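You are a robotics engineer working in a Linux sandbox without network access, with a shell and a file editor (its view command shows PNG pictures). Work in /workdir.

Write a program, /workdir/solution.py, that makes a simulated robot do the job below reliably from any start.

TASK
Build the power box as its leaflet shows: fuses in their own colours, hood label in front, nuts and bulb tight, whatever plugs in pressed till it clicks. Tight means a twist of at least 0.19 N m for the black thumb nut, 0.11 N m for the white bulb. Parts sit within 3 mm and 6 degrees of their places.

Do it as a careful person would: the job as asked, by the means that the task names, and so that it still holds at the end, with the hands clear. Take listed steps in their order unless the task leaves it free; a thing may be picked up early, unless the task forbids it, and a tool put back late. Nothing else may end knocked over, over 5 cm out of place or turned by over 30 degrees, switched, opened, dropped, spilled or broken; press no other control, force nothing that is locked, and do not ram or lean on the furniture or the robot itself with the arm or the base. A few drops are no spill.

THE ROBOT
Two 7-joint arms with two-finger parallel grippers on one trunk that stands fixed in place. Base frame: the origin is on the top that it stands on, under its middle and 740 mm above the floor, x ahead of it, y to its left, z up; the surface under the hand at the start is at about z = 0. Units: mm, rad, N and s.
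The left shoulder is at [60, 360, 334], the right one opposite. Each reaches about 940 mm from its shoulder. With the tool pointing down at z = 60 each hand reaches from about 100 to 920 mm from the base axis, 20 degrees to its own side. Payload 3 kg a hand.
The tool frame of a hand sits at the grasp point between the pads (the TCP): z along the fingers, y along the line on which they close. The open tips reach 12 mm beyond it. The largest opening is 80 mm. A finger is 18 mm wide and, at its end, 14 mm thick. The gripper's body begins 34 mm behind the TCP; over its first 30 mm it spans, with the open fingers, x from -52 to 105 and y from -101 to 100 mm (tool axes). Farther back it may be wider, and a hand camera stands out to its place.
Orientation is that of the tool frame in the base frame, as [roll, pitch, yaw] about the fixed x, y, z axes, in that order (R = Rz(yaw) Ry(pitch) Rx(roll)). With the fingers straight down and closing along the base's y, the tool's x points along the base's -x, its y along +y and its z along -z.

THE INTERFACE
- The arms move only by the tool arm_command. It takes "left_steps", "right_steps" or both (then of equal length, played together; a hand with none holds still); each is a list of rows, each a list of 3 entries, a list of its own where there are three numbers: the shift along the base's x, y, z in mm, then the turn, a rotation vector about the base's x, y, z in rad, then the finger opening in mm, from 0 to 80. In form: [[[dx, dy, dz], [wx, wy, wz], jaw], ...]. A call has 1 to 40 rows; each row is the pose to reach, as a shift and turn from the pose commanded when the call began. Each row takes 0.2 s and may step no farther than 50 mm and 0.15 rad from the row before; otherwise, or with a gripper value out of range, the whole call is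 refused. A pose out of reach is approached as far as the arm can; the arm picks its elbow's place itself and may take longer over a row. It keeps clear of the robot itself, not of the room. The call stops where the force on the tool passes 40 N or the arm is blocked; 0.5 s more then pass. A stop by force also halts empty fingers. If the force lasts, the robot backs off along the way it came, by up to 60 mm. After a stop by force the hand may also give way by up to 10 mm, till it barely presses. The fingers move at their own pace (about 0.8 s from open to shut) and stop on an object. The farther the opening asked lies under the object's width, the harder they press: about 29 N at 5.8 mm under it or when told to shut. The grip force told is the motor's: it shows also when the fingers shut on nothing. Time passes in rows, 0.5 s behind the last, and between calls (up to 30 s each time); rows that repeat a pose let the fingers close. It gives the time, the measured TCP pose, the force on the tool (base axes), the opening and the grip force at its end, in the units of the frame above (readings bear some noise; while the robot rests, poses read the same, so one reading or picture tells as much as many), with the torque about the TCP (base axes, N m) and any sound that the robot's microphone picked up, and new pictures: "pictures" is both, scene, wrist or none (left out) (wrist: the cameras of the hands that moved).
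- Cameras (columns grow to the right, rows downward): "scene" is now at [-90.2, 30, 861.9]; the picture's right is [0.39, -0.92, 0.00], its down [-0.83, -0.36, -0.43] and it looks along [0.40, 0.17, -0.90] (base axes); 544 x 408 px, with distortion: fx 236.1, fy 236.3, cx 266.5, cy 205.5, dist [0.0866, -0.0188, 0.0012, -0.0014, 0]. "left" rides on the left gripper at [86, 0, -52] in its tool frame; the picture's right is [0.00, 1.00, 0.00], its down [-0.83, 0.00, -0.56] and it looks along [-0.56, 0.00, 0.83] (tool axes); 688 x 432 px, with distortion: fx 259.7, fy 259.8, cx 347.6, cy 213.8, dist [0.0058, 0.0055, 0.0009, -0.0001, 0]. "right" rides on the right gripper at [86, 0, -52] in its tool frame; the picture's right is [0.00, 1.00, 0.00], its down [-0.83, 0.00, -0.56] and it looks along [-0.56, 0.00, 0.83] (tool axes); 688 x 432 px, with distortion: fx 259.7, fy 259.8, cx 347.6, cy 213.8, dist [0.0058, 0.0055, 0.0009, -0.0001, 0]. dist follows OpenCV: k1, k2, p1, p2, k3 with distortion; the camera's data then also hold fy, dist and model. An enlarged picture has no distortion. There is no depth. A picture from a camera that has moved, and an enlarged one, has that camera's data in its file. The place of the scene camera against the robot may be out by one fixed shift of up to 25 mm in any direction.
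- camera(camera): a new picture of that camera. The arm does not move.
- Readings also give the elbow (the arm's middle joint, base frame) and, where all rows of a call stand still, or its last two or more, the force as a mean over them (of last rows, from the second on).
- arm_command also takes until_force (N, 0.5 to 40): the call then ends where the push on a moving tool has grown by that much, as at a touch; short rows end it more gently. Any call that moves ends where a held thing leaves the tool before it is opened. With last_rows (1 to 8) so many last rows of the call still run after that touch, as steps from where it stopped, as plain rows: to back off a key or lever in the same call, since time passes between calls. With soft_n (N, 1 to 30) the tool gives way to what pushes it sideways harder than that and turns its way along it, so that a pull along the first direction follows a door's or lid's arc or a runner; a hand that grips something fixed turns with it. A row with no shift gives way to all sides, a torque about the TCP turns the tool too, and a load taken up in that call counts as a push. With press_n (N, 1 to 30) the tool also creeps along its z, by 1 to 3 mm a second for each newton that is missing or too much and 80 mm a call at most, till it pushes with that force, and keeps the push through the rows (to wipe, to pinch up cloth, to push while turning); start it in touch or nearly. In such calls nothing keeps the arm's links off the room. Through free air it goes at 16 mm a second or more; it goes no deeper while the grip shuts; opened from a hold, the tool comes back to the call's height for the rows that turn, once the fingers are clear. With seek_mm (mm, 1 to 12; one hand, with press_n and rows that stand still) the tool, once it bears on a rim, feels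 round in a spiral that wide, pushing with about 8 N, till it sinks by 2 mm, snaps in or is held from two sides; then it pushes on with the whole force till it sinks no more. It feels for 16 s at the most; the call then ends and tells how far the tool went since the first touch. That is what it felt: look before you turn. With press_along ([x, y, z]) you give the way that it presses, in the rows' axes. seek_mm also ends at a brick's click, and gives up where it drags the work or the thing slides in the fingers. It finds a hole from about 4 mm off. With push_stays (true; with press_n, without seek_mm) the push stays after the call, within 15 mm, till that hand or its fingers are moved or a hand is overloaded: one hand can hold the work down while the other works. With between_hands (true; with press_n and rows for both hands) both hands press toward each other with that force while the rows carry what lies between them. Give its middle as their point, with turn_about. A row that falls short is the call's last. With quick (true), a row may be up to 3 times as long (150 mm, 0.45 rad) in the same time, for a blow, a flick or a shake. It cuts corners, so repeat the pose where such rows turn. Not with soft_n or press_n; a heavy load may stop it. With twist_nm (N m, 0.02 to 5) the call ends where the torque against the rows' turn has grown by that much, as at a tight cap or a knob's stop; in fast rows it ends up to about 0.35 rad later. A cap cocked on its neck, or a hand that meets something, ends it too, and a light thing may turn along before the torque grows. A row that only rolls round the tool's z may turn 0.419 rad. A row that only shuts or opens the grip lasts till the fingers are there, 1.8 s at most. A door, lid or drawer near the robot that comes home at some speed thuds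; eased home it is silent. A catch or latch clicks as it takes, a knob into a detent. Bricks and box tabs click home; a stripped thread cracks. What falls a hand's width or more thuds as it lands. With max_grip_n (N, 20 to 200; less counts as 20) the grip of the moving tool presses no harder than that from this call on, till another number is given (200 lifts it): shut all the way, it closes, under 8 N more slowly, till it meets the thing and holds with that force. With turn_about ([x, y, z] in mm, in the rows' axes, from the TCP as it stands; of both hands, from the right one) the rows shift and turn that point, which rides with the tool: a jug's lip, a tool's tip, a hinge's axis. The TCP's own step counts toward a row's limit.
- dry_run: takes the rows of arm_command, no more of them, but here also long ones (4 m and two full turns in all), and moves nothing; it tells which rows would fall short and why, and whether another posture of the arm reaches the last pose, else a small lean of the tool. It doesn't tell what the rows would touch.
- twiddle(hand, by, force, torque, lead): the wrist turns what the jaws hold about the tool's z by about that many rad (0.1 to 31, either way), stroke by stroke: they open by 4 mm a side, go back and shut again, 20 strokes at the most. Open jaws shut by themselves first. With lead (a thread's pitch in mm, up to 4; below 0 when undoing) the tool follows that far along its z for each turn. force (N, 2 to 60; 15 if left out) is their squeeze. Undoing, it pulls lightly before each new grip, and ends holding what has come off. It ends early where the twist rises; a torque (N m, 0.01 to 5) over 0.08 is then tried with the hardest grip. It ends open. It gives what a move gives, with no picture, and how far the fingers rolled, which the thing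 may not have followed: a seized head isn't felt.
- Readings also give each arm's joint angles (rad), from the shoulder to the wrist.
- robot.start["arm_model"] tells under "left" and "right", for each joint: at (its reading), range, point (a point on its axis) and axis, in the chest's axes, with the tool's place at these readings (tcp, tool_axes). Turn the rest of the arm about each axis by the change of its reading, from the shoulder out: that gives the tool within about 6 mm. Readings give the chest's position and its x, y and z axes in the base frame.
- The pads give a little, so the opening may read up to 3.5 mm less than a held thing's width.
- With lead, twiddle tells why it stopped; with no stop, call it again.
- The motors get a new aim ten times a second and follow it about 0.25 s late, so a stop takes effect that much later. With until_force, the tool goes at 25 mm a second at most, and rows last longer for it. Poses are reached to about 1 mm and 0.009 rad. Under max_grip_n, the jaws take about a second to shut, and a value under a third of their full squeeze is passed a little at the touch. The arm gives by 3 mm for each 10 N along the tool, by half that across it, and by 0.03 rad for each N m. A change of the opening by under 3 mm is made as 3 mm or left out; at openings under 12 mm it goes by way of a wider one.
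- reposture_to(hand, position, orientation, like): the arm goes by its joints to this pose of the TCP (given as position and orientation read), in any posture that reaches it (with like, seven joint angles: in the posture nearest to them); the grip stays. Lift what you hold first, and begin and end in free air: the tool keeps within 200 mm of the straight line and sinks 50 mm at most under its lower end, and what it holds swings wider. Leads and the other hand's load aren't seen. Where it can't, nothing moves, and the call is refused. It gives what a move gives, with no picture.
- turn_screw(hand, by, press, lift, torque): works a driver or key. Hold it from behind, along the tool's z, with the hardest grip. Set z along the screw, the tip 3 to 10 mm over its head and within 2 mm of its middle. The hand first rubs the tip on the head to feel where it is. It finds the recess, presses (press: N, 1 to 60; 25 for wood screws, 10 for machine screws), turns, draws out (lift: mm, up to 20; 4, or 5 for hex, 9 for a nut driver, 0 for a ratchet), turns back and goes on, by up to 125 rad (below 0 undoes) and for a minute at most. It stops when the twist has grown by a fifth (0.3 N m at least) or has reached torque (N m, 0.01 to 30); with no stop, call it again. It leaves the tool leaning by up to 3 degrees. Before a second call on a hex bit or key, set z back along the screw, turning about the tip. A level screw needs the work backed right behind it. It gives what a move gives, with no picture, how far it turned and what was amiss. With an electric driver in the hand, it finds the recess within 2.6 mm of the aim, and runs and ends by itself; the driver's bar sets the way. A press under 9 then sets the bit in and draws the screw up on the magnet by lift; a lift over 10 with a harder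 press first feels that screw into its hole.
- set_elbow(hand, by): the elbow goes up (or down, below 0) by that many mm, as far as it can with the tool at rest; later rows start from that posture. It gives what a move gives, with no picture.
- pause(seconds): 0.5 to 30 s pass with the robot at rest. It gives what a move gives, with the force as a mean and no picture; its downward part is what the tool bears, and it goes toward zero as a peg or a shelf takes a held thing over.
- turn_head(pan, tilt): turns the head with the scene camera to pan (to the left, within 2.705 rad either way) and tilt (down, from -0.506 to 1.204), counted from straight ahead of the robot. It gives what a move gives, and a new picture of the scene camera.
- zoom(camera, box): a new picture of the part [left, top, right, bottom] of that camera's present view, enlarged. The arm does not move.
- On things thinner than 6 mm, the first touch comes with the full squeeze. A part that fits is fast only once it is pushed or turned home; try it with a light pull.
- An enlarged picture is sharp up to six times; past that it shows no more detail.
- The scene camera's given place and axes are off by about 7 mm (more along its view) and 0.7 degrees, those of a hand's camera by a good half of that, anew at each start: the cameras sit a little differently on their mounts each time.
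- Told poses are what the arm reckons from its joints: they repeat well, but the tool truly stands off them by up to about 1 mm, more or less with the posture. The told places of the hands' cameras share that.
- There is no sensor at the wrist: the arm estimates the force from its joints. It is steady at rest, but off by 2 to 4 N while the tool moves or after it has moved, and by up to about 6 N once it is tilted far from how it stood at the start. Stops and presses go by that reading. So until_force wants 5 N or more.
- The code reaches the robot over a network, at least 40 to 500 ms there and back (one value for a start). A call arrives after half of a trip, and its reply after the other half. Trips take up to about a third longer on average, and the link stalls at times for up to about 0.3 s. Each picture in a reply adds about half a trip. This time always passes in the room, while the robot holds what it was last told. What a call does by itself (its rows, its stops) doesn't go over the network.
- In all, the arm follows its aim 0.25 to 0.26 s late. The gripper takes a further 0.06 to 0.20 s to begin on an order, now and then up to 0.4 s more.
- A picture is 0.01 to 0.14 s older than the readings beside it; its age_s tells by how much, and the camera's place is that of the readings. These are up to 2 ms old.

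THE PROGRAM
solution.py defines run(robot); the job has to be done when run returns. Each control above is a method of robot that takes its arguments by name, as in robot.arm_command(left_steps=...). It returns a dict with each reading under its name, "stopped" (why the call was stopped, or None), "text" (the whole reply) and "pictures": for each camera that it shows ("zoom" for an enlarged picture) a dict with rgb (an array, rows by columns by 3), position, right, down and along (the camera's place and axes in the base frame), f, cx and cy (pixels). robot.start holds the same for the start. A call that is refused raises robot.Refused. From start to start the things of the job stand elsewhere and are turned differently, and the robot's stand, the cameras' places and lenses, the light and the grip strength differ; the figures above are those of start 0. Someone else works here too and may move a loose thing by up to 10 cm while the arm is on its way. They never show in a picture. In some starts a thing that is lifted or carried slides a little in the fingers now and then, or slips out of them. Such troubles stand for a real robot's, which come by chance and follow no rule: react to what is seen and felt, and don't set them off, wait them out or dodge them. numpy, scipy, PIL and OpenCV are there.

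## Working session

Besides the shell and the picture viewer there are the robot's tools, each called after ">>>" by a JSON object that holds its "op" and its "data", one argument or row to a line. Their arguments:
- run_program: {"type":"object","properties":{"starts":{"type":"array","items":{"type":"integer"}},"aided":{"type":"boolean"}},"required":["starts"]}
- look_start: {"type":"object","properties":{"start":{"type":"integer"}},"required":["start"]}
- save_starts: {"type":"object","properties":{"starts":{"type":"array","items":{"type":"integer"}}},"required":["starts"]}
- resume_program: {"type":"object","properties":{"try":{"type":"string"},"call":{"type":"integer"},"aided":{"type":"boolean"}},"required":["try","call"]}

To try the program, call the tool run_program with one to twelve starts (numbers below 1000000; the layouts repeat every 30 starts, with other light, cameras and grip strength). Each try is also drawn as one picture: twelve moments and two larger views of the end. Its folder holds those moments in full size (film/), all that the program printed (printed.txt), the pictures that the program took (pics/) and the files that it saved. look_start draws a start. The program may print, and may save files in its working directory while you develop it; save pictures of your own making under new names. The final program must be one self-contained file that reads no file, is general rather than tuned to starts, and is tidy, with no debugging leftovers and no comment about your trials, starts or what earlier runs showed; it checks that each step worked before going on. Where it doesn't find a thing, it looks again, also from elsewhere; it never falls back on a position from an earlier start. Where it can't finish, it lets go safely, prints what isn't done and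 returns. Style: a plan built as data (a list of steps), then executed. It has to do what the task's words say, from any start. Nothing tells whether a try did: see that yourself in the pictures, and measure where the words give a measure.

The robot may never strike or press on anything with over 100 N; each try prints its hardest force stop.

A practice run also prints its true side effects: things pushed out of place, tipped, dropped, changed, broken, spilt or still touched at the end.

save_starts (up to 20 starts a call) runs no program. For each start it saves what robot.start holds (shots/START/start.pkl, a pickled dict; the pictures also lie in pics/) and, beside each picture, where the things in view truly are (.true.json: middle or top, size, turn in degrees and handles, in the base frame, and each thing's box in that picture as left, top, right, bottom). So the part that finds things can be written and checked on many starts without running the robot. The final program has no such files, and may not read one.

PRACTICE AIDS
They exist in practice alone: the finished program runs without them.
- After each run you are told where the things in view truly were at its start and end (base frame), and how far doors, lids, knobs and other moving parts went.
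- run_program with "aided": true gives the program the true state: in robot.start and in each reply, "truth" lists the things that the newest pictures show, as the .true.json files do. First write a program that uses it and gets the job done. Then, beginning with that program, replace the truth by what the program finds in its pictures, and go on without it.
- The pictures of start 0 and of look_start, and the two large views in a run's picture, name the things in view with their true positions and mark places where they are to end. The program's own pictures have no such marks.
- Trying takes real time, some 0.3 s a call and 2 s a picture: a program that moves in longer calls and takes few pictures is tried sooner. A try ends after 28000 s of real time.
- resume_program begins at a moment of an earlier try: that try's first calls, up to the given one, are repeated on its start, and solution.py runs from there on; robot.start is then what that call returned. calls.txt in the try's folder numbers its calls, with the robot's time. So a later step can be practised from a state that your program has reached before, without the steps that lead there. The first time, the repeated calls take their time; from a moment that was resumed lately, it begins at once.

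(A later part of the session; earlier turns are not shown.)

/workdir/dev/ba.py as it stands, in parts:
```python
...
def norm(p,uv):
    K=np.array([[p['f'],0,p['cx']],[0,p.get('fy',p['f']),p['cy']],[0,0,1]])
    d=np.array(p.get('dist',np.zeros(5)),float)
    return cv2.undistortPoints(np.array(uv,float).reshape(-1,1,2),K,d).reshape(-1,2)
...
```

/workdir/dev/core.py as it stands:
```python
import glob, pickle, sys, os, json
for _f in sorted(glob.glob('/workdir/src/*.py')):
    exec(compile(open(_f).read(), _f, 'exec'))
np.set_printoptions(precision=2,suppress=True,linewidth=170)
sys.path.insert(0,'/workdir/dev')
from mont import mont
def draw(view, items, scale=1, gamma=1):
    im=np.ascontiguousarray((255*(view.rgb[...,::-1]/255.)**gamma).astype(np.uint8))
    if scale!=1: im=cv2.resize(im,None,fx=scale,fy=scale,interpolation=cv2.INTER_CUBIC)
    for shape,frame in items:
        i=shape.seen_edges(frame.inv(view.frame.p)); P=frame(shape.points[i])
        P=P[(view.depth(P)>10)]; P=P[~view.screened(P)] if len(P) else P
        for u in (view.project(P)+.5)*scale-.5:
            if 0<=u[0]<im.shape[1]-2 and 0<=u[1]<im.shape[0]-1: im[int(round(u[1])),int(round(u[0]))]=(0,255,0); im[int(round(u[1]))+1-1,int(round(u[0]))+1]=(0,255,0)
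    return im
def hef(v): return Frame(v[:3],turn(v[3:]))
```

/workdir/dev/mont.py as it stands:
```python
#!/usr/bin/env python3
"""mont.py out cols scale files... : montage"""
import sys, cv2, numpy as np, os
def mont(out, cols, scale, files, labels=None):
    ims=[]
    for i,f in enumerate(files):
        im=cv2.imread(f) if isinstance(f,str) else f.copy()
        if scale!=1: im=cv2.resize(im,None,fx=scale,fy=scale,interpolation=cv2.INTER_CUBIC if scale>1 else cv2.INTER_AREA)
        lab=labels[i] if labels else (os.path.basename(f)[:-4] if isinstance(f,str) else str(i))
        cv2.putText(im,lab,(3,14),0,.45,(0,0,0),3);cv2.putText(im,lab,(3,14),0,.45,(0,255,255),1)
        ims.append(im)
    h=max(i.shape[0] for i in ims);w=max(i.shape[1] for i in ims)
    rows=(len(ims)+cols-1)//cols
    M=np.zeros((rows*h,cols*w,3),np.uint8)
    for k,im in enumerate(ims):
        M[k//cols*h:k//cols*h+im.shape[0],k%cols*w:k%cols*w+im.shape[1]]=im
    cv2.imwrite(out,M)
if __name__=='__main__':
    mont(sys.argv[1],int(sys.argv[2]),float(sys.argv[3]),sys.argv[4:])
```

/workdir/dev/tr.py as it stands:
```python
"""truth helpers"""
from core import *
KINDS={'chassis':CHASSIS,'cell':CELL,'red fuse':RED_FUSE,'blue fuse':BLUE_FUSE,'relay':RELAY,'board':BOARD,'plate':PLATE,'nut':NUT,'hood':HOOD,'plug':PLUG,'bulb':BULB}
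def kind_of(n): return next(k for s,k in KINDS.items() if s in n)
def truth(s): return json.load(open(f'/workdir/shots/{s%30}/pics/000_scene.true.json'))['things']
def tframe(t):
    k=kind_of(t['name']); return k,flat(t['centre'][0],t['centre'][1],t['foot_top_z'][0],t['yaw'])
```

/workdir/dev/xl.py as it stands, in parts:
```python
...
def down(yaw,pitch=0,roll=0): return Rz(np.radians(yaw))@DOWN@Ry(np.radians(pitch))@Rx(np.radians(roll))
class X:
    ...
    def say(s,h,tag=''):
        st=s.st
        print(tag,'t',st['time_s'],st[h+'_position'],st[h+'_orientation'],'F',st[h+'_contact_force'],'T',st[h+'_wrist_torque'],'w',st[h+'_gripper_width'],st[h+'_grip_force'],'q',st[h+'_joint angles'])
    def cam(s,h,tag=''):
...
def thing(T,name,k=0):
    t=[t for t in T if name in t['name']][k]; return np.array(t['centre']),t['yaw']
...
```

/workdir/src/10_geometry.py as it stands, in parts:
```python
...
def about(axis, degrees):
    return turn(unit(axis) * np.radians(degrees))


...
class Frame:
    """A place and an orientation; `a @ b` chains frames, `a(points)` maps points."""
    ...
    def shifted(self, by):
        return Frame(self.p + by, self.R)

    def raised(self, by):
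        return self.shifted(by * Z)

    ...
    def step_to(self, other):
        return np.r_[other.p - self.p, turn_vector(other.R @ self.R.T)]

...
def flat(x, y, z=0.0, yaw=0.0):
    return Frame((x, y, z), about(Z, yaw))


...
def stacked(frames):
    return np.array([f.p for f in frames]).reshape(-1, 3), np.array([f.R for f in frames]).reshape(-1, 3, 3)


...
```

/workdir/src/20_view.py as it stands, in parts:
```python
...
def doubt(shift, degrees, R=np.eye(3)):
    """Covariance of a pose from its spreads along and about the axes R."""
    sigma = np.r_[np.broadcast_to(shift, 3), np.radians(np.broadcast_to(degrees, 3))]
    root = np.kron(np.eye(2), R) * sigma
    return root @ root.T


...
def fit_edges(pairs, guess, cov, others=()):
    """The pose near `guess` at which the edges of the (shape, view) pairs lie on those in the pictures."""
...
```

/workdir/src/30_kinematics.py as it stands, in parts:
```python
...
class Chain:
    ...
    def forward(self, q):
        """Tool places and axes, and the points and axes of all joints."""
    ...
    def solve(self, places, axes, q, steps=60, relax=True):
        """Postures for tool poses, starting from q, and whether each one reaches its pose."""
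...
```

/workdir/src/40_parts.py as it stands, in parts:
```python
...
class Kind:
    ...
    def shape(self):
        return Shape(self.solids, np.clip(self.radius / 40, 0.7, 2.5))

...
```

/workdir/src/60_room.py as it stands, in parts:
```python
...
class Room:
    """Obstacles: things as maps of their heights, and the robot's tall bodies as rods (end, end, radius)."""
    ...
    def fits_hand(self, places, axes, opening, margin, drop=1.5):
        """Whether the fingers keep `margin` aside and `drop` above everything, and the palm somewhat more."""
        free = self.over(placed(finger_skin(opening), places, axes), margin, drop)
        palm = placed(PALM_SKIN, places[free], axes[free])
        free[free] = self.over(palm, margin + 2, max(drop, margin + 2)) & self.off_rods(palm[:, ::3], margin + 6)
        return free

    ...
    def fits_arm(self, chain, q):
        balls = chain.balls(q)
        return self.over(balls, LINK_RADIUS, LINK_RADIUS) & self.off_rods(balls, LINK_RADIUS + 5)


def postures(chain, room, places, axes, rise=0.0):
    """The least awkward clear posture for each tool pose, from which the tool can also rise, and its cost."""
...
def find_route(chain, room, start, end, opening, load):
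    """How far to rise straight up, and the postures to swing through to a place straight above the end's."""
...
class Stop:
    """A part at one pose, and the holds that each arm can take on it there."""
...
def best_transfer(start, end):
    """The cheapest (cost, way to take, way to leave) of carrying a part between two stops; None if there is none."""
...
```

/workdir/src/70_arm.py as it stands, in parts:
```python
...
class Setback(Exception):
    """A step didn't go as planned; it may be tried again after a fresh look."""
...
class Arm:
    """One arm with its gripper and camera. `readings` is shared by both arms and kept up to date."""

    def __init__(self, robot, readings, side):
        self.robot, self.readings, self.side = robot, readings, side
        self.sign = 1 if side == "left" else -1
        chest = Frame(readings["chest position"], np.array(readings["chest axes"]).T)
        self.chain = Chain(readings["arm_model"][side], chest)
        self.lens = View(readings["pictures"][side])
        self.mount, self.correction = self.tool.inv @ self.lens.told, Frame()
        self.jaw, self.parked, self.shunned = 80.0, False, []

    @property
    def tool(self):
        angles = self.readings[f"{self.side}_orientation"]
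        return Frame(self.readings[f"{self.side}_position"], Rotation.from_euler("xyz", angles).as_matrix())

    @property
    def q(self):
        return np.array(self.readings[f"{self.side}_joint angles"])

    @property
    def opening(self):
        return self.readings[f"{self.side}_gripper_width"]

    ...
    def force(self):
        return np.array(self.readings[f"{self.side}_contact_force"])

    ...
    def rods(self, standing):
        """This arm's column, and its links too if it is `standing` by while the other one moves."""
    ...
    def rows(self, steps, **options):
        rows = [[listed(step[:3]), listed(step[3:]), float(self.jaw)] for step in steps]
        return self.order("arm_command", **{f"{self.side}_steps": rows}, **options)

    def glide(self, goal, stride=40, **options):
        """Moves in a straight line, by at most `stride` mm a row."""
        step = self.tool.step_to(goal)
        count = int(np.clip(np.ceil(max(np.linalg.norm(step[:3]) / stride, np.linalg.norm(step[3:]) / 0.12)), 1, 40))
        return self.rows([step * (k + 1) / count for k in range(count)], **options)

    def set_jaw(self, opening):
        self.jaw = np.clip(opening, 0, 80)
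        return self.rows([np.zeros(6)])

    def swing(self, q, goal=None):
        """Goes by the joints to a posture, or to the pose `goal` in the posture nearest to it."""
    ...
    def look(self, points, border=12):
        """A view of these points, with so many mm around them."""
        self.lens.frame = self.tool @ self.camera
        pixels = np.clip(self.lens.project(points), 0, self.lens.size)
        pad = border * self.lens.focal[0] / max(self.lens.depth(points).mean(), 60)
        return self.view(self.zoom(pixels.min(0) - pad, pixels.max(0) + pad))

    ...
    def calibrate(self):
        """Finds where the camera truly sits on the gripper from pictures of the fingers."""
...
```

View /workdir/dev/v/a.png

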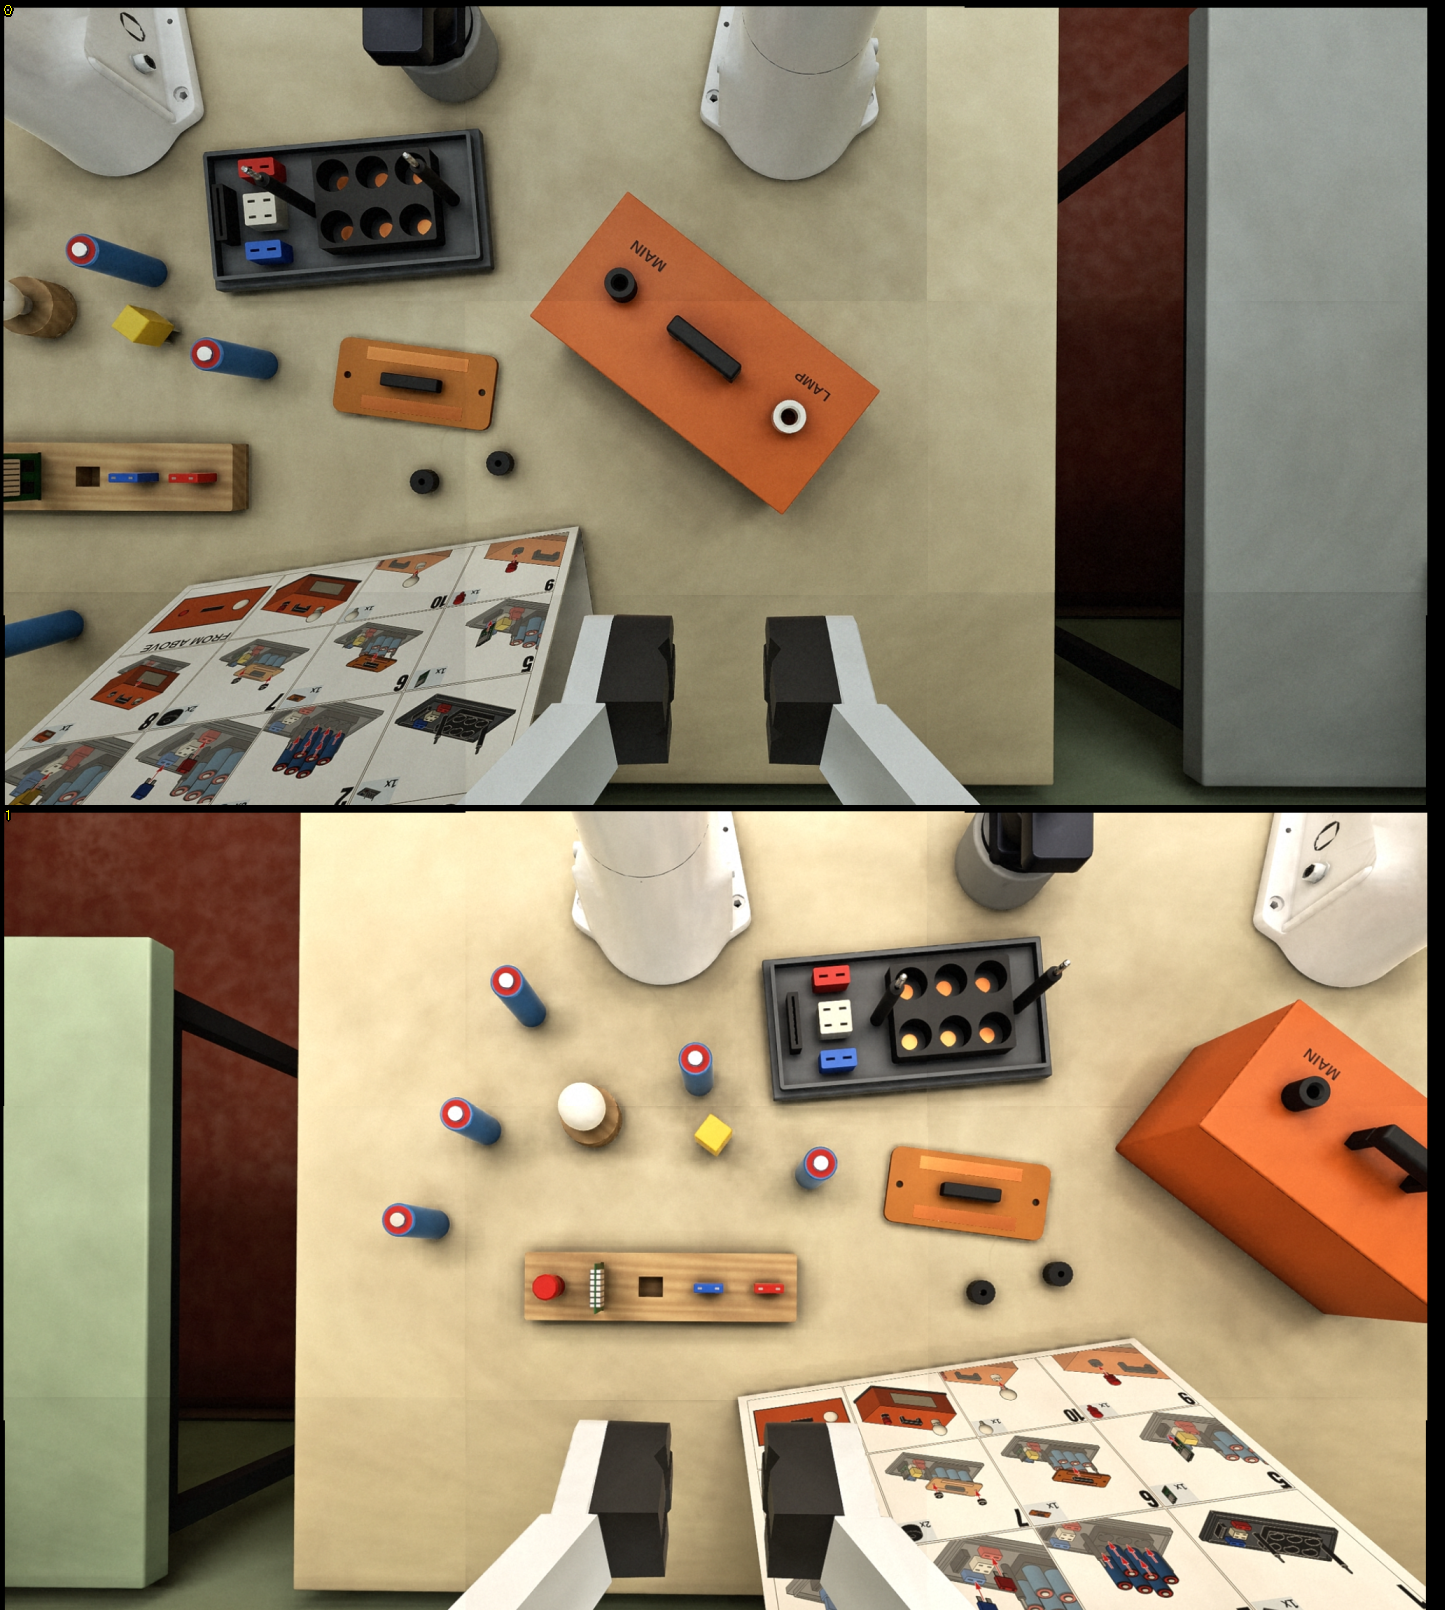

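```bash
cd /workdir; cat > src/80_bench.py <<'EOF'


# ---------------------------------------------------------------------------
# The bench: what stands where, and getting about in it
# ---------------------------------------------------------------------------

@dataclass(eq=False)
class Thing:
    """A thing on its own, in a hand or built into another thing; `local` is its frame within that carrier's."""
    kind: Kind
    local: Frame
    carrier: object = None

    @property
    def frame(self):
        return self.carrier.frame @ self.local if self.carrier else self.local

    def put(self, frame, carrier=None):
        self.local, self.carrier = (carrier.frame.inv @ frame if carrier else frame), carrier

    @property
    def corners(self):
        return self.frame(self.kind.shape.corners)


class Bench:
    """Both arms and all things, with the moves that every step is made of."""

    def __init__(self, robot):
        self.robot, readings = robot, dict(robot.start)
        self.arms = [Arm(robot, readings, side) for side in ("left", "right")]
        self.things = []

    def other(self, arm):
        return self.arms[arm is self.arms[0]]

    def first(self, kind):
        return next(thing for thing in self.things if thing.kind is kind)

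    def load(self, arm):
        return next((thing for thing in self.things if thing.carrier is arm), None)

    def room(self, arm, without=None, standing=False):
        items = [(t.kind, t.frame) for t in self.things if t is not without and t.carrier is not arm]
        return Room([(MOUNTS, Frame()), *items], [MAST, *arm.rods(False), *self.other(arm).rods(standing)])

    def rooms(self, without):
        return {arm: self.room(arm, without) for arm in self.arms}

    def travel(self, arm, goal, q):
        """Brings the tool to a pose in free air: straight up, across by the joints, straight down."""
        room, load = self.room(arm, standing=True), self.load(arm)
        cargo = load.local(load.kind.skin) if load else np.zeros((1, 3))
        q, reached = arm.chain.solve(*stacked([goal]), q[None], 15, relax=False)
        route = reached[0] and find_route(arm.chain, room, arm.q, q[0], arm.opening, cargo)
        if not route:
            arm.shunned.append(goal)
            raise Setback("there is no clear way")
        rise, swings = route
        if rise:
            arm.glide(arm.tool.raised(rise))
        for posture in swings:
            arm.swing(posture)
        arm.glide(goal)
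        if np.linalg.norm(arm.tool.p - goal.p) > 6:
            arm.shunned.append(goal)
            raise Setback("the arm didn't get there")

    def go(self, arm, goal):
        q, cost = postures(arm.chain, self.room(arm), *stacked([goal]))
        if not np.isfinite(cost[0]):
            raise Setback("a pose is out of reach")
        self.travel(arm, goal, q[0])

    def park(self, arm):
        if not arm.parked:
            self.go(arm, Frame((150, 720 * arm.sign, 430), about(Z, 80 * arm.sign) @ about(Y, 180)))
            arm.parked = True

    def screens(self, thing):
        """The things that may hide part of this one."""
        return [(t.kind.shape, t.frame) for t in self.things
                if t is not thing and np.linalg.norm(t.frame.p - thing.frame.p) < t.kind.radius + thing.kind.radius + 150]

    def fit(self, thing, views, cov):
        return fit_edges([(thing.kind.shape, view) for view in views], thing.frame, cov, self.screens(thing))
EOF
python - <<'EOF'
import re
p='/workdir/src/70_arm.py'; s=open(p).read()
s=s.replace('''    @property
    def q(self):''','''    frame = tool

    @property
    def q(self):''')
open(p,'w').write(s)
EOF
cat > dev/harness.py <<'EOF'
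"""development harness: logs calls, saves / restores state"""
from tr import *
import core, time
KN={k.name:k for k in vars(core).values() if isinstance(k,Kind)}
class Spy:
    def __init__(s,robot,n0=0,start=None):
        s._r=robot; s.n=n0; s.start=start or robot.start; s.Refused=robot.Refused; s.log=open('log.txt','w',buffering=1)
    def __getattr__(s,name):
        f=getattr(s._r,name)
        def call(**k):
            s.n+=1
            a={x:(y if 'steps' not in x else '%d rows to %s'%(len(y),np.round(np.r_[y[-1][0],y[-1][1],y[-1][2]],2))) for x,y in k.items() if x not in('like','orientation')}
            try: r=f(**k)
            except s.Refused as e: print(s.n,name,a,'REFUSED',e,file=s.log); raise
            side=k.get('hand') or ('left' if 'left_steps' in k else 'right')
            if name!='zoom' and side+'_position' in r:
                known=('time_s','left_','right_','chest','head ')
                rest=[l for l in r['text'].split('\n') if l and not l.startswith(known)]
                print(s.n,name,a,'-> t',r['time_s'],r[side+'_position'],'F',r[side+'_contact_force'],'T',r[side+'_wrist_torque'],'w',r[side+'_gripper_width'],r[side+'_grip_force'],rest or '',file=s.log)
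            else: print(s.n,name,a,file=s.log)
            return r
        return call
def fr(f): return (f.p,f.R)
def save(b,name):
    car=lambda t: None if t.carrier is None else (t.carrier.side if isinstance(t.carrier,Arm) else b.things.index(t.carrier))
    st=dict(n=b.robot.n,start=b.robot.start,readings={k:v for k,v in b.arms[0].readings.items() if k!='pictures'},things=[(t.kind.name,fr(t.local),car(t)) for t in b.things],
        arms=[(fr(a.correction),a.jaw,a.parked) for a in b.arms],extra={k:v for k,v in vars(b).items() if k not in('robot','arms','things')})
    st['start']=dict(st['start'],pictures={k:dict(p,rgb=np.zeros_like(p['rgb'][:,:,:1])) for k,p in st['start']['pictures'].items()})
    import gzip; pickle.dump(st,gzip.open(f'state_{name}.pkl','wb',1)); print('== state',name,'call',b.robot.n,file=b.robot.log)
def restore(robot,path,cls=None):
    import gzip; st=pickle.load(gzip.open(path))
    b=(cls or Bench)(Spy(robot,st['n'],st['start'])); b.arms[0].readings.update(st['readings']); vars(b).update(st['extra'])
    for a,(c,j,p) in zip(b.arms,st['arms']): a.correction=Frame(*c); a.jaw=j; a.parked=p
    b.things=[Thing(KN[k],Frame(*f)) for k,f,c in st['things']]
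    for t,(k,f,c) in zip(b.things,st['things']): t.carrier=None if c is None else b.arms[c=='right'] if isinstance(c,str) else b.things[c]
    return b
NS=[0]
def snap(b,view,things,label=''):
    NS[0]+=1; cv2.imwrite('s%03d_%s.png'%(b.robot.n,label),draw(view,[(t.kind.shape,t.frame) for t in things]))
def from_truth(b,s):
    b.things=[Thing(*tframe(t)) for t in truth(s)]
EOF
cat > solution.py <<'EOF'
import sys; sys.path.insert(0,'/workdir/dev')
from harness import *
def sight(b,arm,t,cov,lab,views=None):
    v=arm.look(t.corners); f=b.fit(t,(views or [])+[v],cov)
    print(lab,t.kind.name,'sup %.2f'%f.support,'moved',t.frame.step_to(f.frame)*[1,1,1,57,57,57]); t.put(f.frame,t.carrier); snap(b,v,[t],lab); return v
def run(robot):
    b=Bench(Spy(robot)); from_truth(b,0)
    b.things+=[Thing(RACK,flat(395,-80,0,-90)),Thing(LEAFLET,flat(535,150)),Thing(STAND,flat(255,-200)),Thing(BULB,flat(255,-200,8))]
    for a in b.arms: a.glide(Frame((a.tool.p[0]-20,a.tool.p[1],400),a.tool.R))
    for a in b.arms: print(a.calibrate(),a.correction)
    save(b,'cal')
    ch=b.first(CHASSIS); t=[t for t in b.things if t.kind is CELL][1]
    seat=flat(0,-26,14)
    rooms=b.rooms(t); t0=time.time()
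    c,take,leave=best_transfer(Stop(CELL,t.frame,rooms,False),Stop(CELL,ch.frame@seat,rooms,False)); print(c,time.time()-t0,take.arm.side,take.tool,leave.tool)
    arm=take.arm; b.park(b.other(arm)); hold=t.frame.inv@take.tool
    arm.set_jaw(32+12); b.travel(arm,take.tool.raised(50),take.q)
    v=sight(b,arm,t,doubt((3,3,1),.3),'hover')
    arm.glide(t.frame@hold,until_force=8)
    sight(b,arm,t,doubt((1,1,1),.3),'at',[v])
    arm.glide(t.frame@hold)
    arm.set_jaw(0); t.put(t.frame,arm); print(arm.opening,t.local)
    sight(b,arm,t,doubt((1,.5,1),1,arm.tool.R),'held')
    arm.glide(arm.tool.raised(50))
    sight(b,arm,t,doubt((1,.5,1),1,arm.tool.R),'lifted')
    b.travel(arm,leave.tool.raised(50),leave.q)
    sight(b,arm,t,doubt((1,.5,1),1,arm.tool.R),'over')
    sight(b,arm,ch,doubt((2,2,1),(.3,.3,1)),'host')
    for k in range(3):
        goal=leave.tool.shifted((ch.frame@seat).p-(leave.tool@t.local).p).raised(23)
        arm.glide(goal); print('err',arm.tool.step_to(goal)*[1,1,1,57,57,57])
        if k==0:
            v=arm.look((ch.frame@seat)(CELL.shape.corners)); f=b.fit(ch,[v],doubt((1,1,.5),(.2,.2,.3))); print(f.support,ch.frame.step_to(f.frame)); ch.put(f.frame); snap(b,v,[t,ch],'near')
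    arm.glide(goal.raised(-28),stride=5,until_force=8)
    print('in chassis',ch.frame.inv@t.frame)
    arm.set_jaw(38); arm.glide(arm.tool.raised(50))
    t.put(ch.frame@seat,ch); sight(b,arm,t,doubt(1,1),'seated'); print(t.local)
    save(b,'cell')
EOF
```

```text
(no output)
```

>>> {"op": "run_program", "data": {
  "starts": [0]
}}

```text
start 0: the program ran to its end; ended at 35 s after 38 calls; force stops 0; side effects: none; picture: runs/012_start0/film.png
truly, at the start (base frame, mm): power box chassis middle [252.0, 179.0, 51.0], turned -95.0 degrees; large blue cell middle [94.0, 80.0, 34.0], turned -170.0 degrees; large blue cell middle [262.0, -22.0, 34.0], turned 94.0 degrees; large blue cell middle [249.0, -90.0, 34.0], turned 104.0 degrees; large blue cell middle [538.0, -120.0, 34.0], turned 176.0 degrees; large blue cell middle [84.0, -116.0, 34.0], turned -70.0 degrees; large blue cell middle [542.0, -62.0, 34.0], turned 120.0 degrees; contact plate middle [421.0, 328.0, 9.0], turned -102.0 degrees; red fuse middle [395.0, 30.0, 25.0], turned -90.0 degrees; blue fuse middle [395.0, -30.0, 25.0], turned -90.0 degrees; yellow relay middle [437.0, 187.0, 20.0], turned 88.0 degrees; charger board middle [395.0, -139.0, 34.0], turned -90.0 degrees; black thumb nut middle [388.0, 158.0, 8.0], turned -121.0 degrees; black thumb nut middle [456.0, 141.0, 8.0], turned 101.0 degrees; orange hood middle [387.0, 592.0, 68.0], turned 128.0 degrees; red isolator plug middle [395.0, -190.0, 27.0], turned -90.0 degrees
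truly, at the end (base frame, mm): power box chassis middle [252.0, 179.0, 51.0], turned -95.0 degrees; large blue cell middle [94.0, 80.0, 34.0], turned -170.0 degrees; large blue cell middle [226.0, 181.0, 48.0], turned 130.0 degrees; large blue cell middle [249.0, -90.0, 34.0], turned 104.0 degrees; large blue cell middle [538.0, -120.0, 34.0], turned 176.0 degrees; large blue cell middle [84.0, -116.0, 34.0], turned -70.0 degrees; large blue cell middle [542.0, -62.0, 34.0], turned 120.0 degrees; contact plate middle [421.0, 328.0, 9.0], turned -102.0 degrees; red fuse middle [395.0, 30.0, 25.0], turned -90.0 degrees; yellow relay middle [437.0, 187.0, 20.0], turned 88.0 degrees; black thumb nut middle [388.0, 158.0, 8.0], turned -121.0 degrees; black thumb nut middle [456.0, 141.0, 8.0], turned 101.0 degrees; orange hood middle [387.0, 592.0, 68.0], turned 128.0 degrees; red isolator plug middle [395.0, -190.0, 27.0], turned -90.0 degrees; white bulb middle [248.0, -204.0, 33.0], turned -11.0 degrees; wooden fuse holder middle [395.0, -80.0, 10.0], turned -90.0 degrees
True [-0.1  5.2  3.6] [ 0.1 -0.7  0.1]
True [-0.7  2.   5.8] [ 0.  -0.  -0.8]
0.2013847408419603 0.5661308765411377 right [262. -22.  61.] [-116.    0. -180.] [226.1 181.3  75. ] [-80.   0. 180.]
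hover cell sup 0.74 moved [0.04 0.28 0.54 0.22 0.08 0.01]
at cell sup 0.69 moved [-0.03 -0.11  0.28  0.06 -0.   -0.01]
31.3 [ 0.5 -0.2 61.2] [ 149.7   -0.3 -179.7]
held cell sup 0.72 moved [ 0.38  0.28 -0.24 -0.27 -0.34 -0.16]
lifted cell sup 0.72 moved [-0.03 -0.06 -0.4   0.07 -0.03  0.37]
over cell sup 0.72 moved [ 0.37 -0.42  0.7  -0.02 -0.13  0.47]
host chassis sup 0.78 moved [ 0.36 -0.82  0.89 -0.21 -0.01 -0.43]
err [-0.5   0.3  -0.2  -0.33  0.21 -0.3 ]
0.7772931364533071 [-0.8   0.03 -0.1   0.    0.    0.  ]
err [ 0.3  -0.2   0.3   0.13 -0.07  0.1 ]
err [ 0.4  -0.3  -0.1   0.11  0.05 -0.02]
in chassis [ -0.3 -25.6  14.1] [-133.6    0.5   -0.3]
seated cell sup 0.79 moved [-0.07 -1.18  0.45 -0.18 -0.05  0.23]
[  1.2 -26.   14.4] [ 0.2 -0.2  0.1]
```

```bash
cd /workdir/runs/012_start0; cut -c1-260 log.txt | grep -v zoom; rm -f ../../dev/v/a.png; python ../../dev/mont.py ../../dev/v/a.png 3 .7 s0*.png
```

```text
1 arm_command {'left_steps': '4 rows to [-20.    0.  151.1   0.    0.    0.   80. ]'} -> t 1.4 [487.5, 275.3, 399.6] F [-1.0, -1.0, -0.9] T [0.02, -0.19, 0.15] w 80.0 0.0 ["left joints allow a turn about the tool's z of: [4.014, -2.793]"]
2 arm_command {'right_steps': '4 rows to [-20.    0.  153.7   0.    0.    0.   80. ]'} -> t 2.8 [563.9, -239.6, 400.3] F [0.1, -2.1, -0.8] T [0.35, -0.01, -0.07] w 80.0 0.0 ["right joints allow a turn about the tool's z of: [1.745, -3.84]"]
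3 arm_command {'left_steps': '1 rows to [ 0.  0.  0.  0.  0.  0. 80.]'} -> t 3.6 [487.7, 275.0, 400.1] F [-0.5, 0.7, -0.6] T [-0.16, -0.1, 0.14] w 80.0 0.1 ["left joints allow a turn about the tool's z of: [4.014, -2.793]"]
6 arm_command {'left_steps': '1 rows to [ 0.  0.  0.  0.  0.  0. 16.]'} -> t 5.3 [487.7, 275.1, 400.1] F [-0.6, 0.7, -0.7] T [-0.16, -0.1, 0.14] w 16.0 0.0 ["left joints allow a turn about the tool's z of: [4.014, -2.793]"]
8 arm_command {'right_steps': '1 rows to [ 0.  0.  0.  0.  0.  0. 80.]'} -> t 6.6 [564.1, -239.7, 399.8] F [0.1, -2.1, -0.5] T [0.33, 0.01, -0.05] w 80.0 0.1 ["right joints allow a turn about the tool's z of: [1.745, -3.84]"]
11 arm_command {'right_steps': '1 rows to [ 0.  0.  0.  0.  0.  0. 16.]'} -> t 8.3 [564.1, -239.7, 400.8] F [-0.3, -2.4, -0.6] T [0.32, -0.08, -0.09] w 15.8 0.1 ["right joints allow a turn about the tool's z of: [1.745, -3.84]"]
== state cal call 12
13 reposture_to {'hand': 'left', 'position': [149.99999999999994, 720.0000000000002, 429.99999999999994]} -> t 12.4 [149.4, 720.0, 429.6] F [0.0, -0.9, 0.4] T [0.16, -0.1, 0.19] w 16.0 0.0 
14 arm_command {'left_steps': '1 rows to [ 0.6   0.    0.4   0.    0.01 -0.   16.  ]'} -> t 13.2 [150.2, 719.7, 430.7] F [-0.3, -0.8, -0.4] T [0.1, -0.11, 0.14] w 16.0 0.1 ["left joints allow a turn about the tool's z of: [4.712, -2.793]"]
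15 arm_command {'right_steps': '1 rows to [ 0.  0.  0.  0.  0.  0. 44.]'} -> t 14.4 [564.1, -239.7, 400.7] F [-0.4, -2.3, -0.7] T [0.32, -0.09, -0.09] w 43.9 0.2 ["right joints allow a turn about the tool's z of: [1.745, -3.84]"]
16 reposture_to {'hand': 'right', 'position': [262.0000000000001, -21.999999999999943, 111.00000000000003]} -> t 16.5 [261.8, -22.2, 111.1] F [0.1, -1.3, -0.8] T [0.3, 0.1, -0.12] w 43.9 0.0 
17 arm_command {'right_steps': '1 rows to [ 0.2  0.2 -0.1  0.   0.  -0.  44. ]'} -> t 17.3 [262.2, -21.9, 110.8] F [-0.3, -1.1, -0.9] T [0.23, -0.01, -0.16] w 43.9 0.0 ["right joints allow a turn about the tool's z of: [2.094, -3.491]"]
19 arm_command {'right_steps': '2 rows to [ -0.08  -0.05 -49.26   0.01   0.    -0.    44.  ]', 'until_force': 8} -> t 20.1 [261.8, -21.8, 61.8] F [-0.9, -1.2, -0.8] T [0.16, 0.05, 0.03] w 43.9 0.1 ["right joints allow a turn about the tool's z of: [2.967, -4.3
21 arm_command {'right_steps': '1 rows to [ 0.29 -0.33  0.02 -0.   -0.   -0.   44.  ]'} -> t 21.2 [262.0, -21.8, 61.9] F [-0.8, -1.0, -0.7] T [0.14, 0.04, 0.02] w 43.9 0.0 ["right joints allow a turn about the tool's z of: [2.967, -4.363]"]
22 arm_command {'right_steps': '1 rows to [0. 0. 0. 0. 0. 0. 0.]'} -> t 22.2 [261.9, -21.9, 62.0] F [-0.9, -1.0, -1.0] T [0.22, -0.03, 0.0] w 31.3 28.6 ["right joints allow a turn about the tool's z of: [2.967, -4.363]"]
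24 arm_command {'right_steps': '2 rows to [ 0.  0. 50.  0.  0.  0.  0.]'} -> t 23.4 [261.9, -22.7, 111.9] F [0.6, -1.2, -2.4] T [0.25, 0.04, -0.1] w 31.3 28.5 ["right joints allow a turn about the tool's z of: [2.094, -3.491]"]
26 arm_command {'right_steps': '2 rows to [ 0.  0. 65.  0.  0.  0.  0.]'} -> t 24.7 [262.5, -22.4, 176.9] F [-1.0, -0.3, -2.7] T [0.13, -0.05, -0.07] w 31.3 29.2 ["right joints allow a turn about the tool's z of: [2.269, -3.665]"]
27 reposture_to {'hand': 'right', 'position': [226.0989378496145, 181.26604931143913, 176.80721568478688]} -> t 26.5 [225.8, 181.5, 177.2] F [-1.0, -1.6, -1.7] T [0.31, -0.13, 0.05] w 31.3 29.2 
28 arm_command {'right_steps': '2 rows to [  0.3   -0.23 -52.2    0.    -0.     0.     0.  ]'} -> t 27.5 [226.5, 181.4, 124.5] F [-1.4, -0.6, -1.4] T [0.04, -0.11, 0.08] w 31.3 28.9 ["right joints allow a turn about the tool's z of: [2.967, -3.84]"]
31 arm_command {'right_steps': '1 rows to [ -0.8  -0.2 -25.5   0.   -0.    0.    0. ]'} -> t 28.8 [226.2, 180.9, 99.2] F [-0.4, -0.7, -0.6] T [0.14, 0.03, -0.14] w 31.3 29.0 ["right joints allow a turn about the tool's z of: [2.967, -3.84]"]
33 arm_command {'right_steps': '1 rows to [-1.3   0.3  -0.3  -0.01  0.   -0.01  0.  ]'} -> t 29.8 [224.6, 181.4, 98.6] F [-1.1, -0.8, -1.0] T [0.02, -0.17, -0.13] w 31.3 29.1 ["right joints allow a turn about the tool's z of: [2.967, -3.84]"]
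34 arm_command {'right_steps': '1 rows to [ 0.3 -0.2  0.3  0.  -0.   0.   0. ]'} -> t 30.6 [224.5, 181.5, 99.0] F [-1.0, -0.8, -1.0] T [0.03, -0.12, -0.1] w 31.3 29.3 ["right joints allow a turn about the tool's z of: [2.967, -3.84]"]
35 arm_command {'right_steps': '6 rows to [  0.4  -0.3 -28.1   0.    0.   -0.    0. ]', 'until_force': 8} -> t 32.6 [225.3, 181.5, 76.0] F [-0.5, 1.2, 0.8] T [0.11, -0.12, -0.04] w 31.3 28.9 ["right joints allow a turn about the tool's z of: [3.142, -3.84]", "
36 arm_command {'right_steps': '1 rows to [ 0.  0.  0.  0.  0.  0. 38.]'} -> t 33.6 [224.8, 180.8, 75.7] F [-0.6, 0.6, 0.6] T [0.04, -0.08, 0.01] w 38.2 0.1 ["right joints allow a turn about the tool's z of: [3.142, -3.84]"]
37 arm_command {'right_steps': '2 rows to [ 0.  0. 50.  0.  0.  0. 38.]'} -> t 34.6 [224.5, 181.0, 126.2] F [-0.1, -0.6, -0.8] T [0.13, 0.05, 0.02] w 38.2 0.0 ["right joints allow a turn about the tool's z of: [2.967, -3.84]"]
== state cell call 38
```

View /workdir/dev/v/a.png

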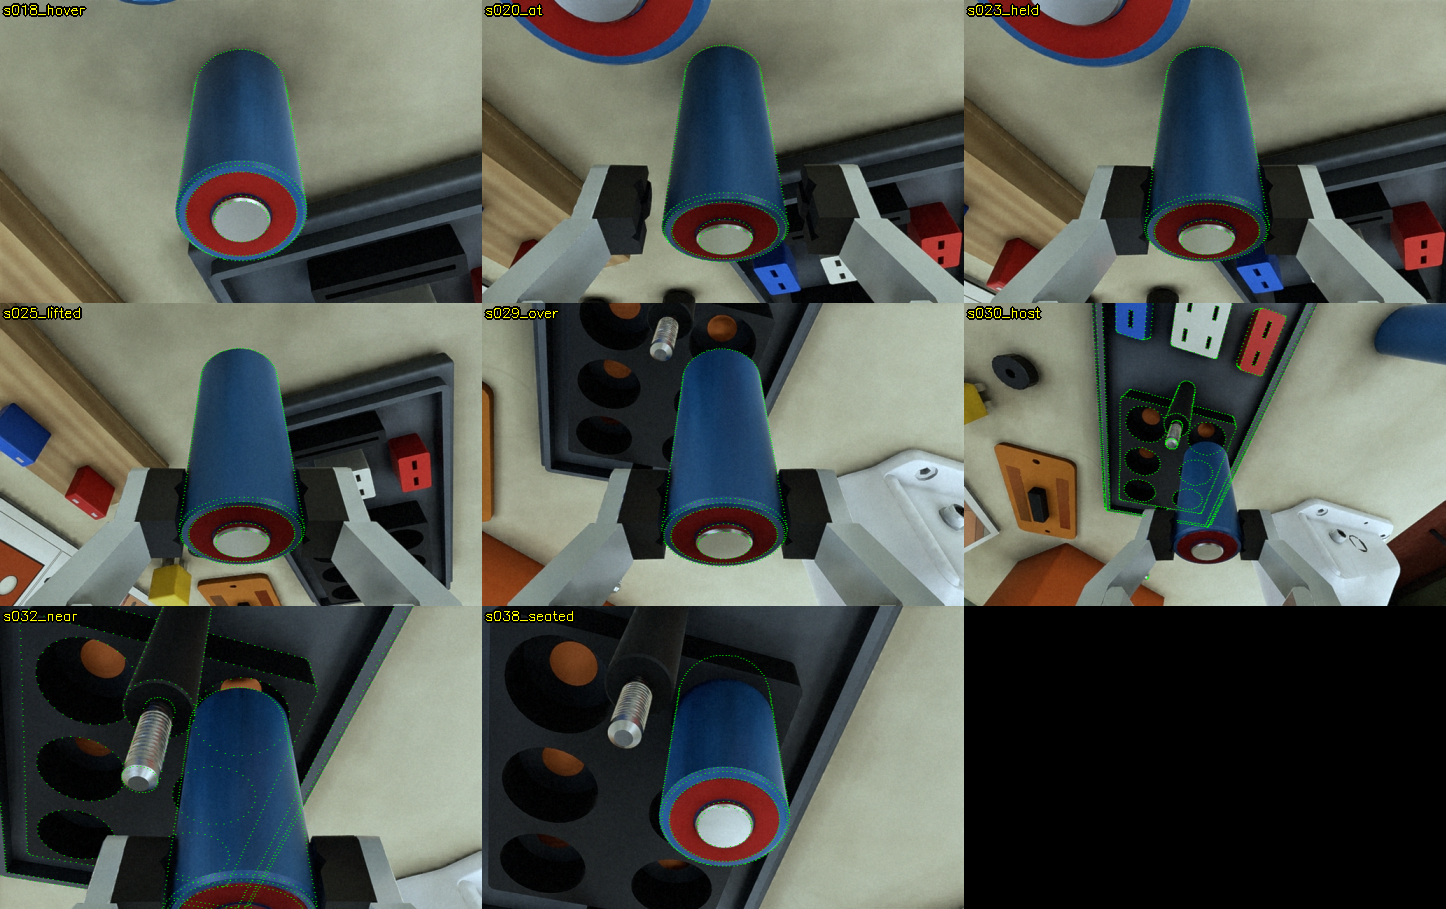

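```bash
cd /workdir; python - <<'EOF'
p='dev/harness.py'; s=open(p).read()
s=s.replace("known=('time_s','left_','right_','chest','head ')","known=('time_s','left_','right_','chest','head ','left joints','right joints')")
s=s.replace("if x not in('like','orientation')}","if x not in('like','orientation','position')}")
s=s.replace("""print(s.n,name,a,'-> t',r['time_s'],r[side+'_position'],'F',r[side+'_contact_force'],'T',r[side+'_wrist_torque'],'w',r[side+'_gripper_width'],r[side+'_grip_force'],rest or '',file=s.log)""",
"""print(s.n,name[:6],side[0],' '.join(str(y) if 'steps' in x else f'{x}={y}' for x,y in a.items() if x!='hand'),'-> t',r['time_s'],r[side+'_position'],'F',r[side+'_contact_force'],'Tz',r[side+'_wrist_torque'][2],'w',r[side+'_gripper_width'],r[side+'_grip_force'],rest or '',
                    {x:y for x,y in r.items() if y is not None and x not in('text','pictures') and not x.startswith(known)} or '',file=s.log)""")
s=s.replace("""'%d rows to %s'%(len(y),np.round(np.r_[y[-1][0],y[-1][1],y[-1][2]],2))""","""'%dx(%.1f %.1f %.1f r%.1f j%.0f)'%(len(y),*y[-1][0],57.3*np.linalg.norm(y[-1][1]),y[-1][2])""")
open(p,'w').write(s)
EOF
cat > solution.py <<'EOF'
import sys; sys.path.insert(0,'/workdir/dev')
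from harness import *
D=np.array([1,1,1,57,57,57])
def sight(b,arm,t,cov,lab,views=None,pts=None):
    v=arm.look(t.corners if pts is None else pts); f=b.fit(t,(views or [])+[v],cov)
    print(' ',lab,'sup %.2f'%f.support,t.frame.step_to(f.frame)*D); t.put(f.frame,t.carrier); snap(b,v,[t],lab); return v
def move(b,t,host,seat,depth,rise=50):
    k=t.kind; rooms=b.rooms(t)
    for sl in (False,True):
        c,take,leave=best_transfer(Stop(k,t.frame,rooms,sl),Stop(k,host.frame@seat,rooms,sl,rise))
        if take: break
    arm=take.arm; print('==',k.name,c,arm.side,take.grip,b.robot.n)
    b.park(b.other(arm)); hold=t.frame.inv@take.tool; end=host.frame.inv@leave.tool@hold.inv
    arm.set_jaw(take.grip.width+JAW_ROOM); b.travel(arm,take.tool.raised(50),take.q)
    v=sight(b,arm,t,doubt((3,3,1),(1,1,.1 if k.symmetry==24 else 2)),'hover')
    arm.glide((t.frame@hold).raised(22)); sight(b,arm,t,doubt((1,1,1),(.5,.5,.1 if k.symmetry==24 else 1)),'near',[v])
    arm.glide(t.frame@hold,until_force=8)
    arm.set_jaw(0); t.put(t.frame,arm); print('  w',arm.opening,t.local)
    sight(b,arm,t,doubt((.5,.5,.5),(1,1,.1 if k.symmetry==24 else 1),arm.tool.R),'held'); anchor=t.local
    arm.glide(arm.tool.raised(50))
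    b.travel(arm,leave.tool.raised(rise),leave.q)
    sight(b,arm,t,doubt((.5,.3,.5),(1,1,.1 if k.symmetry==24 else 1),arm.tool.R),'over')
    sight(b,arm,host,doubt((2,2,1),(.3,.3,1)),'host')
    for i in range(3):
        goal=(host.frame@end).raised(depth+3)@t.local.inv
        arm.glide(goal); print('  err',arm.tool.step_to(goal)*D)
        if i==0: sight(b,arm,host,doubt((1,1,.5),(.2,.2,.3)),'seat',pts=(host.frame@seat)(k.shape.corners+0)+0)
    arm.glide(arm.tool.raised(-depth-8),stride=5,until_force=6)
    print('  off seat',(host.frame@end).step_to(t.frame)*D)
    return arm,end
def done(b,arm,t,host,end,w):
    print('  off seat',(host.frame@end).step_to(t.frame)*D); t.put(t.frame,host)
    arm.set_jaw(w+JAW_ROOM); arm.glide(arm.tool.raised(40))
    sight(b,arm,t,doubt(1.5,1),'seated'); print('  seated',t.local)
def run(robot):
    b=Bench(Spy(robot)); from_truth(b,0)
    b.things+=[Thing(RACK,flat(395,-80,0,-90)),Thing(LEAFLET,flat(535,150)),Thing(STAND,flat(248,-204)),Thing(BULB,flat(248,-204,0))]
    for a in b.arms: a.glide(Frame((a.tool.p[0]-20,a.tool.p[1],400),a.tool.R))
    for a in b.arms: a.calibrate()
    ch=b.first(CHASSIS)
    for t,(x,y) in zip([t for t in b.things if t.kind is CELL],WELLS):
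        arm,end=move(b,t,ch,flat(x,y,14),18); done(b,arm,t,ch,end,32)
    save(b,'cells')
    for k,seat,depth in ((RED_FUSE,flat(78,-42,18),12),(BLUE_FUSE,flat(78,42,18),12),(RELAY,flat(78,0,18),12),(BOARD,flat(119.1,0,16),14)):
        t=b.first(k); arm,end=move(b,t,ch,seat,depth); w=arm.opening
        for n in (10,16,22,28):
            arm.rows([np.zeros(6)]*3,press_n=n,press_along=[0,0,-1]); print('  press',n,(ch.frame@end).step_to(t.frame)[:3])
        done(b,arm,t,ch,end,w)
    save(b,'plugged')
EOF
```

```text
(no output)
```

>>> {"op": "run_program", "data": {
  "starts": [0]
}}

```text
start 0: the program crashed; ended at 14 s after 15 calls; force stops 0; side effects: none; picture: runs/013_start0/film.png
truly, at the start (base frame, mm): power box chassis middle [252.0, 179.0, 51.0], turned -95.0 degrees; large blue cell middle [94.0, 80.0, 34.0], turned -170.0 degrees; large blue cell middle [262.0, -22.0, 34.0], turned 94.0 degrees; large blue cell middle [249.0, -90.0, 34.0], turned 104.0 degrees; large blue cell middle [538.0, -120.0, 34.0], turned 176.0 degrees; large blue cell middle [84.0, -116.0, 34.0], turned -70.0 degrees; large blue cell middle [542.0, -62.0, 34.0], turned 120.0 degrees; contact plate middle [421.0, 328.0, 9.0], turned -102.0 degrees; red fuse middle [395.0, 30.0, 25.0], turned -90.0 degrees; blue fuse middle [395.0, -30.0, 25.0], turned -90.0 degrees; yellow relay middle [437.0, 187.0, 20.0], turned 88.0 degrees; charger board middle [395.0, -139.0, 34.0], turned -90.0 degrees; black thumb nut middle [388.0, 158.0, 8.0], turned -121.0 degrees; black thumb nut middle [456.0, 141.0, 8.0], turned 101.0 degrees; orange hood middle [387.0, 592.0, 68.0], turned 128.0 degrees; red isolator plug middle [395.0, -190.0, 27.0],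 turned -90.0 degrees
truly, at the end (base frame, mm): power box chassis middle [252.0, 179.0, 51.0], turned -95.0 degrees; large blue cell middle [94.0, 80.0, 34.0], turned -170.0 degrees; large blue cell middle [262.0, -22.0, 34.0], turned 94.0 degrees; large blue cell middle [249.0, -90.0, 34.0], turned 104.0 degrees; large blue cell middle [538.0, -120.0, 34.0], turned 176.0 degrees; large blue cell middle [84.0, -116.0, 34.0], turned -70.0 degrees; large blue cell middle [542.0, -62.0, 34.0], turned 120.0 degrees; contact plate middle [421.0, 328.0, 9.0], turned -102.0 degrees; red fuse middle [395.0, 30.0, 25.0], turned -90.0 degrees; blue fuse middle [395.0, -30.0, 25.0], turned -90.0 degrees; yellow relay middle [437.0, 187.0, 20.0], turned 88.0 degrees; charger board middle [395.0, -139.0, 34.0], turned -90.0 degrees; black thumb nut middle [388.0, 158.0, 8.0], turned -121.0 degrees; black thumb nut middle [456.0, 141.0, 8.0], turned 101.0 degrees; orange hood middle [387.0, 592.0, 68.0], turned 128.0 degrees; red isolator plug middle [395.0, -190.0, 27.0], turned -90.0 degrees
== cell 2.5292342137452026 right Grip(across=0, width=32, height=61, slanted=(56, 45, 33), depths=(0, 4)) 12
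Traceback (most recent call last):
  File "solution.py", line 42, in run
    arm,end=move(b,t,ch,flat(x,y,14),18); done(b,arm,t,ch,end,32)
            ~~~~^^^^^^^^^^^^^^^^^^^^^^^^
  File "solution.py", line 14, in move
    arm.set_jaw(take.grip.width+JAW_ROOM); b.travel(arm,take.tool.raised(50),take.q)
                                           ~~~~~~~~^^^^^^^^^^^^^^^^^^^^^^^^^^^^^^^^^
  File "/workdir/src/80_bench.py", line 58, in travel
    raise Setback("there is no clear way")
core.Setback: there is no clear way
```

```bash
cd /workdir/dev; cat > t.py <<'EOF'
from harness import *
class R: 
    Refused=Exception; start=None
b=restore(R,'/workdir/runs/012_start0/state_cal.pkl')
ch=b.first(CHASSIS); t=b.things[1]; rooms=b.rooms(t)
c,take,leave=best_transfer(Stop(CELL,t.frame,rooms,False),Stop(CELL,ch.frame@flat(-80,-26,14),rooms,False))
arm=take.arm; print(take, arm.q)
room=b.room(arm); goal=take.tool.raised(50)
q,r=arm.chain.solve(*stacked([goal]),take.q[None],15,relax=False); print(q,r)
ends=np.array([arm.q,q[0]]); places,axes,_,_=arm.chain.forward(ends)
for level in np.r_[0, np.arange(places[:, 2].min() + 30, 480, 35)]:
    rises=np.maximum(0,level-places[:,2]); qq,reached=arm.chain.solve(places+rises[:,None]*Z,axes,ends,15,relax=False)
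    Q=qq[0]+np.linspace(0,1,40)[:,None]*(qq[1]-qq[0]); P,A,_,_=arm.chain.forward(Q)
    print(level,reached,room.fits_arm(arm.chain,qq),room.fits_hand(places+rises[:,None]*Z,axes,38,1.5),''.join('.x'[not v] for v in room.fits_hand(P,A,38,16,16)),''.join('.x'[not v] for v in room.fits_arm(arm.chain,Q)))
print(arm.chain.low,arm.chain.high)
EOF
python t.py
```

```text
Way(cost=np.float64(1.9674986297098374), arm=<core.Arm object at 0x7fb19014f4d0>, tool=[94. 80. 61.] [ 10.   0. 180.], q=array([-2.55, -0.43, -2.37,  2.52, -0.8 ,  0.42, -1.25]), grip=Grip(across=0, width=32, height=61, slanted=(56, 45, 33), depths=(0, 4)), slanted=np.False_) [ 0.14 -0.13  0.08  2.04  0.01  1.23  0.23]
[[-2.76 -0.28 -2.12  2.57 -0.54  0.48 -1.44]] [ True]
0.0 [ True  True] [ True  True] [ True  True] ...................................xxxx. .................................xxxxxx.
141.00000000000009 [ True  True] [ True False] [ True  True] ...................................xxxx. ..................................xxxxxx
176.00000000000009 [ True  True] [ True False] [ True  True] ...................................xxxx. ..................................xxxxxx
211.00000000000009 [ True  True] [ True False] [ True  True] ...................................xxx.. ..................................xxxxxx
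246.00000000000009 [ True  True] [ True False] [ True  True] ...................................xxx.. ..................................xxxxxx
281.0000000000001 [ True  True] [ True False] [ True  True] ...................................xxx.. ..................................xxxxxx
316.0000000000001 [ True  True] [ True False] [ True  True] ...................................xxx.. ..................................xxxxxx
351.0000000000001 [ True  True] [ True False] [ True  True] ...................................xxx.. ..................................xxxxxx
386.0000000000001 [ True  True] [ True False] [ True  True] ...................................xxx.. ..................................xxxxxx
421.0000000000001 [ True  True] [ True False] [ True  True] ...................................xxx.. ..................................xxxxxx
456.0000000000001 [ True  True] [ True False] [ True  True] ...................................xxx.. ..................................xxxxxx
[-2.86 -1.73 -2.86  0.1  -2.86 -0.58 -3.65] [2.86 1.73 2.86 3.04 2.86 3.12 2.08]
```

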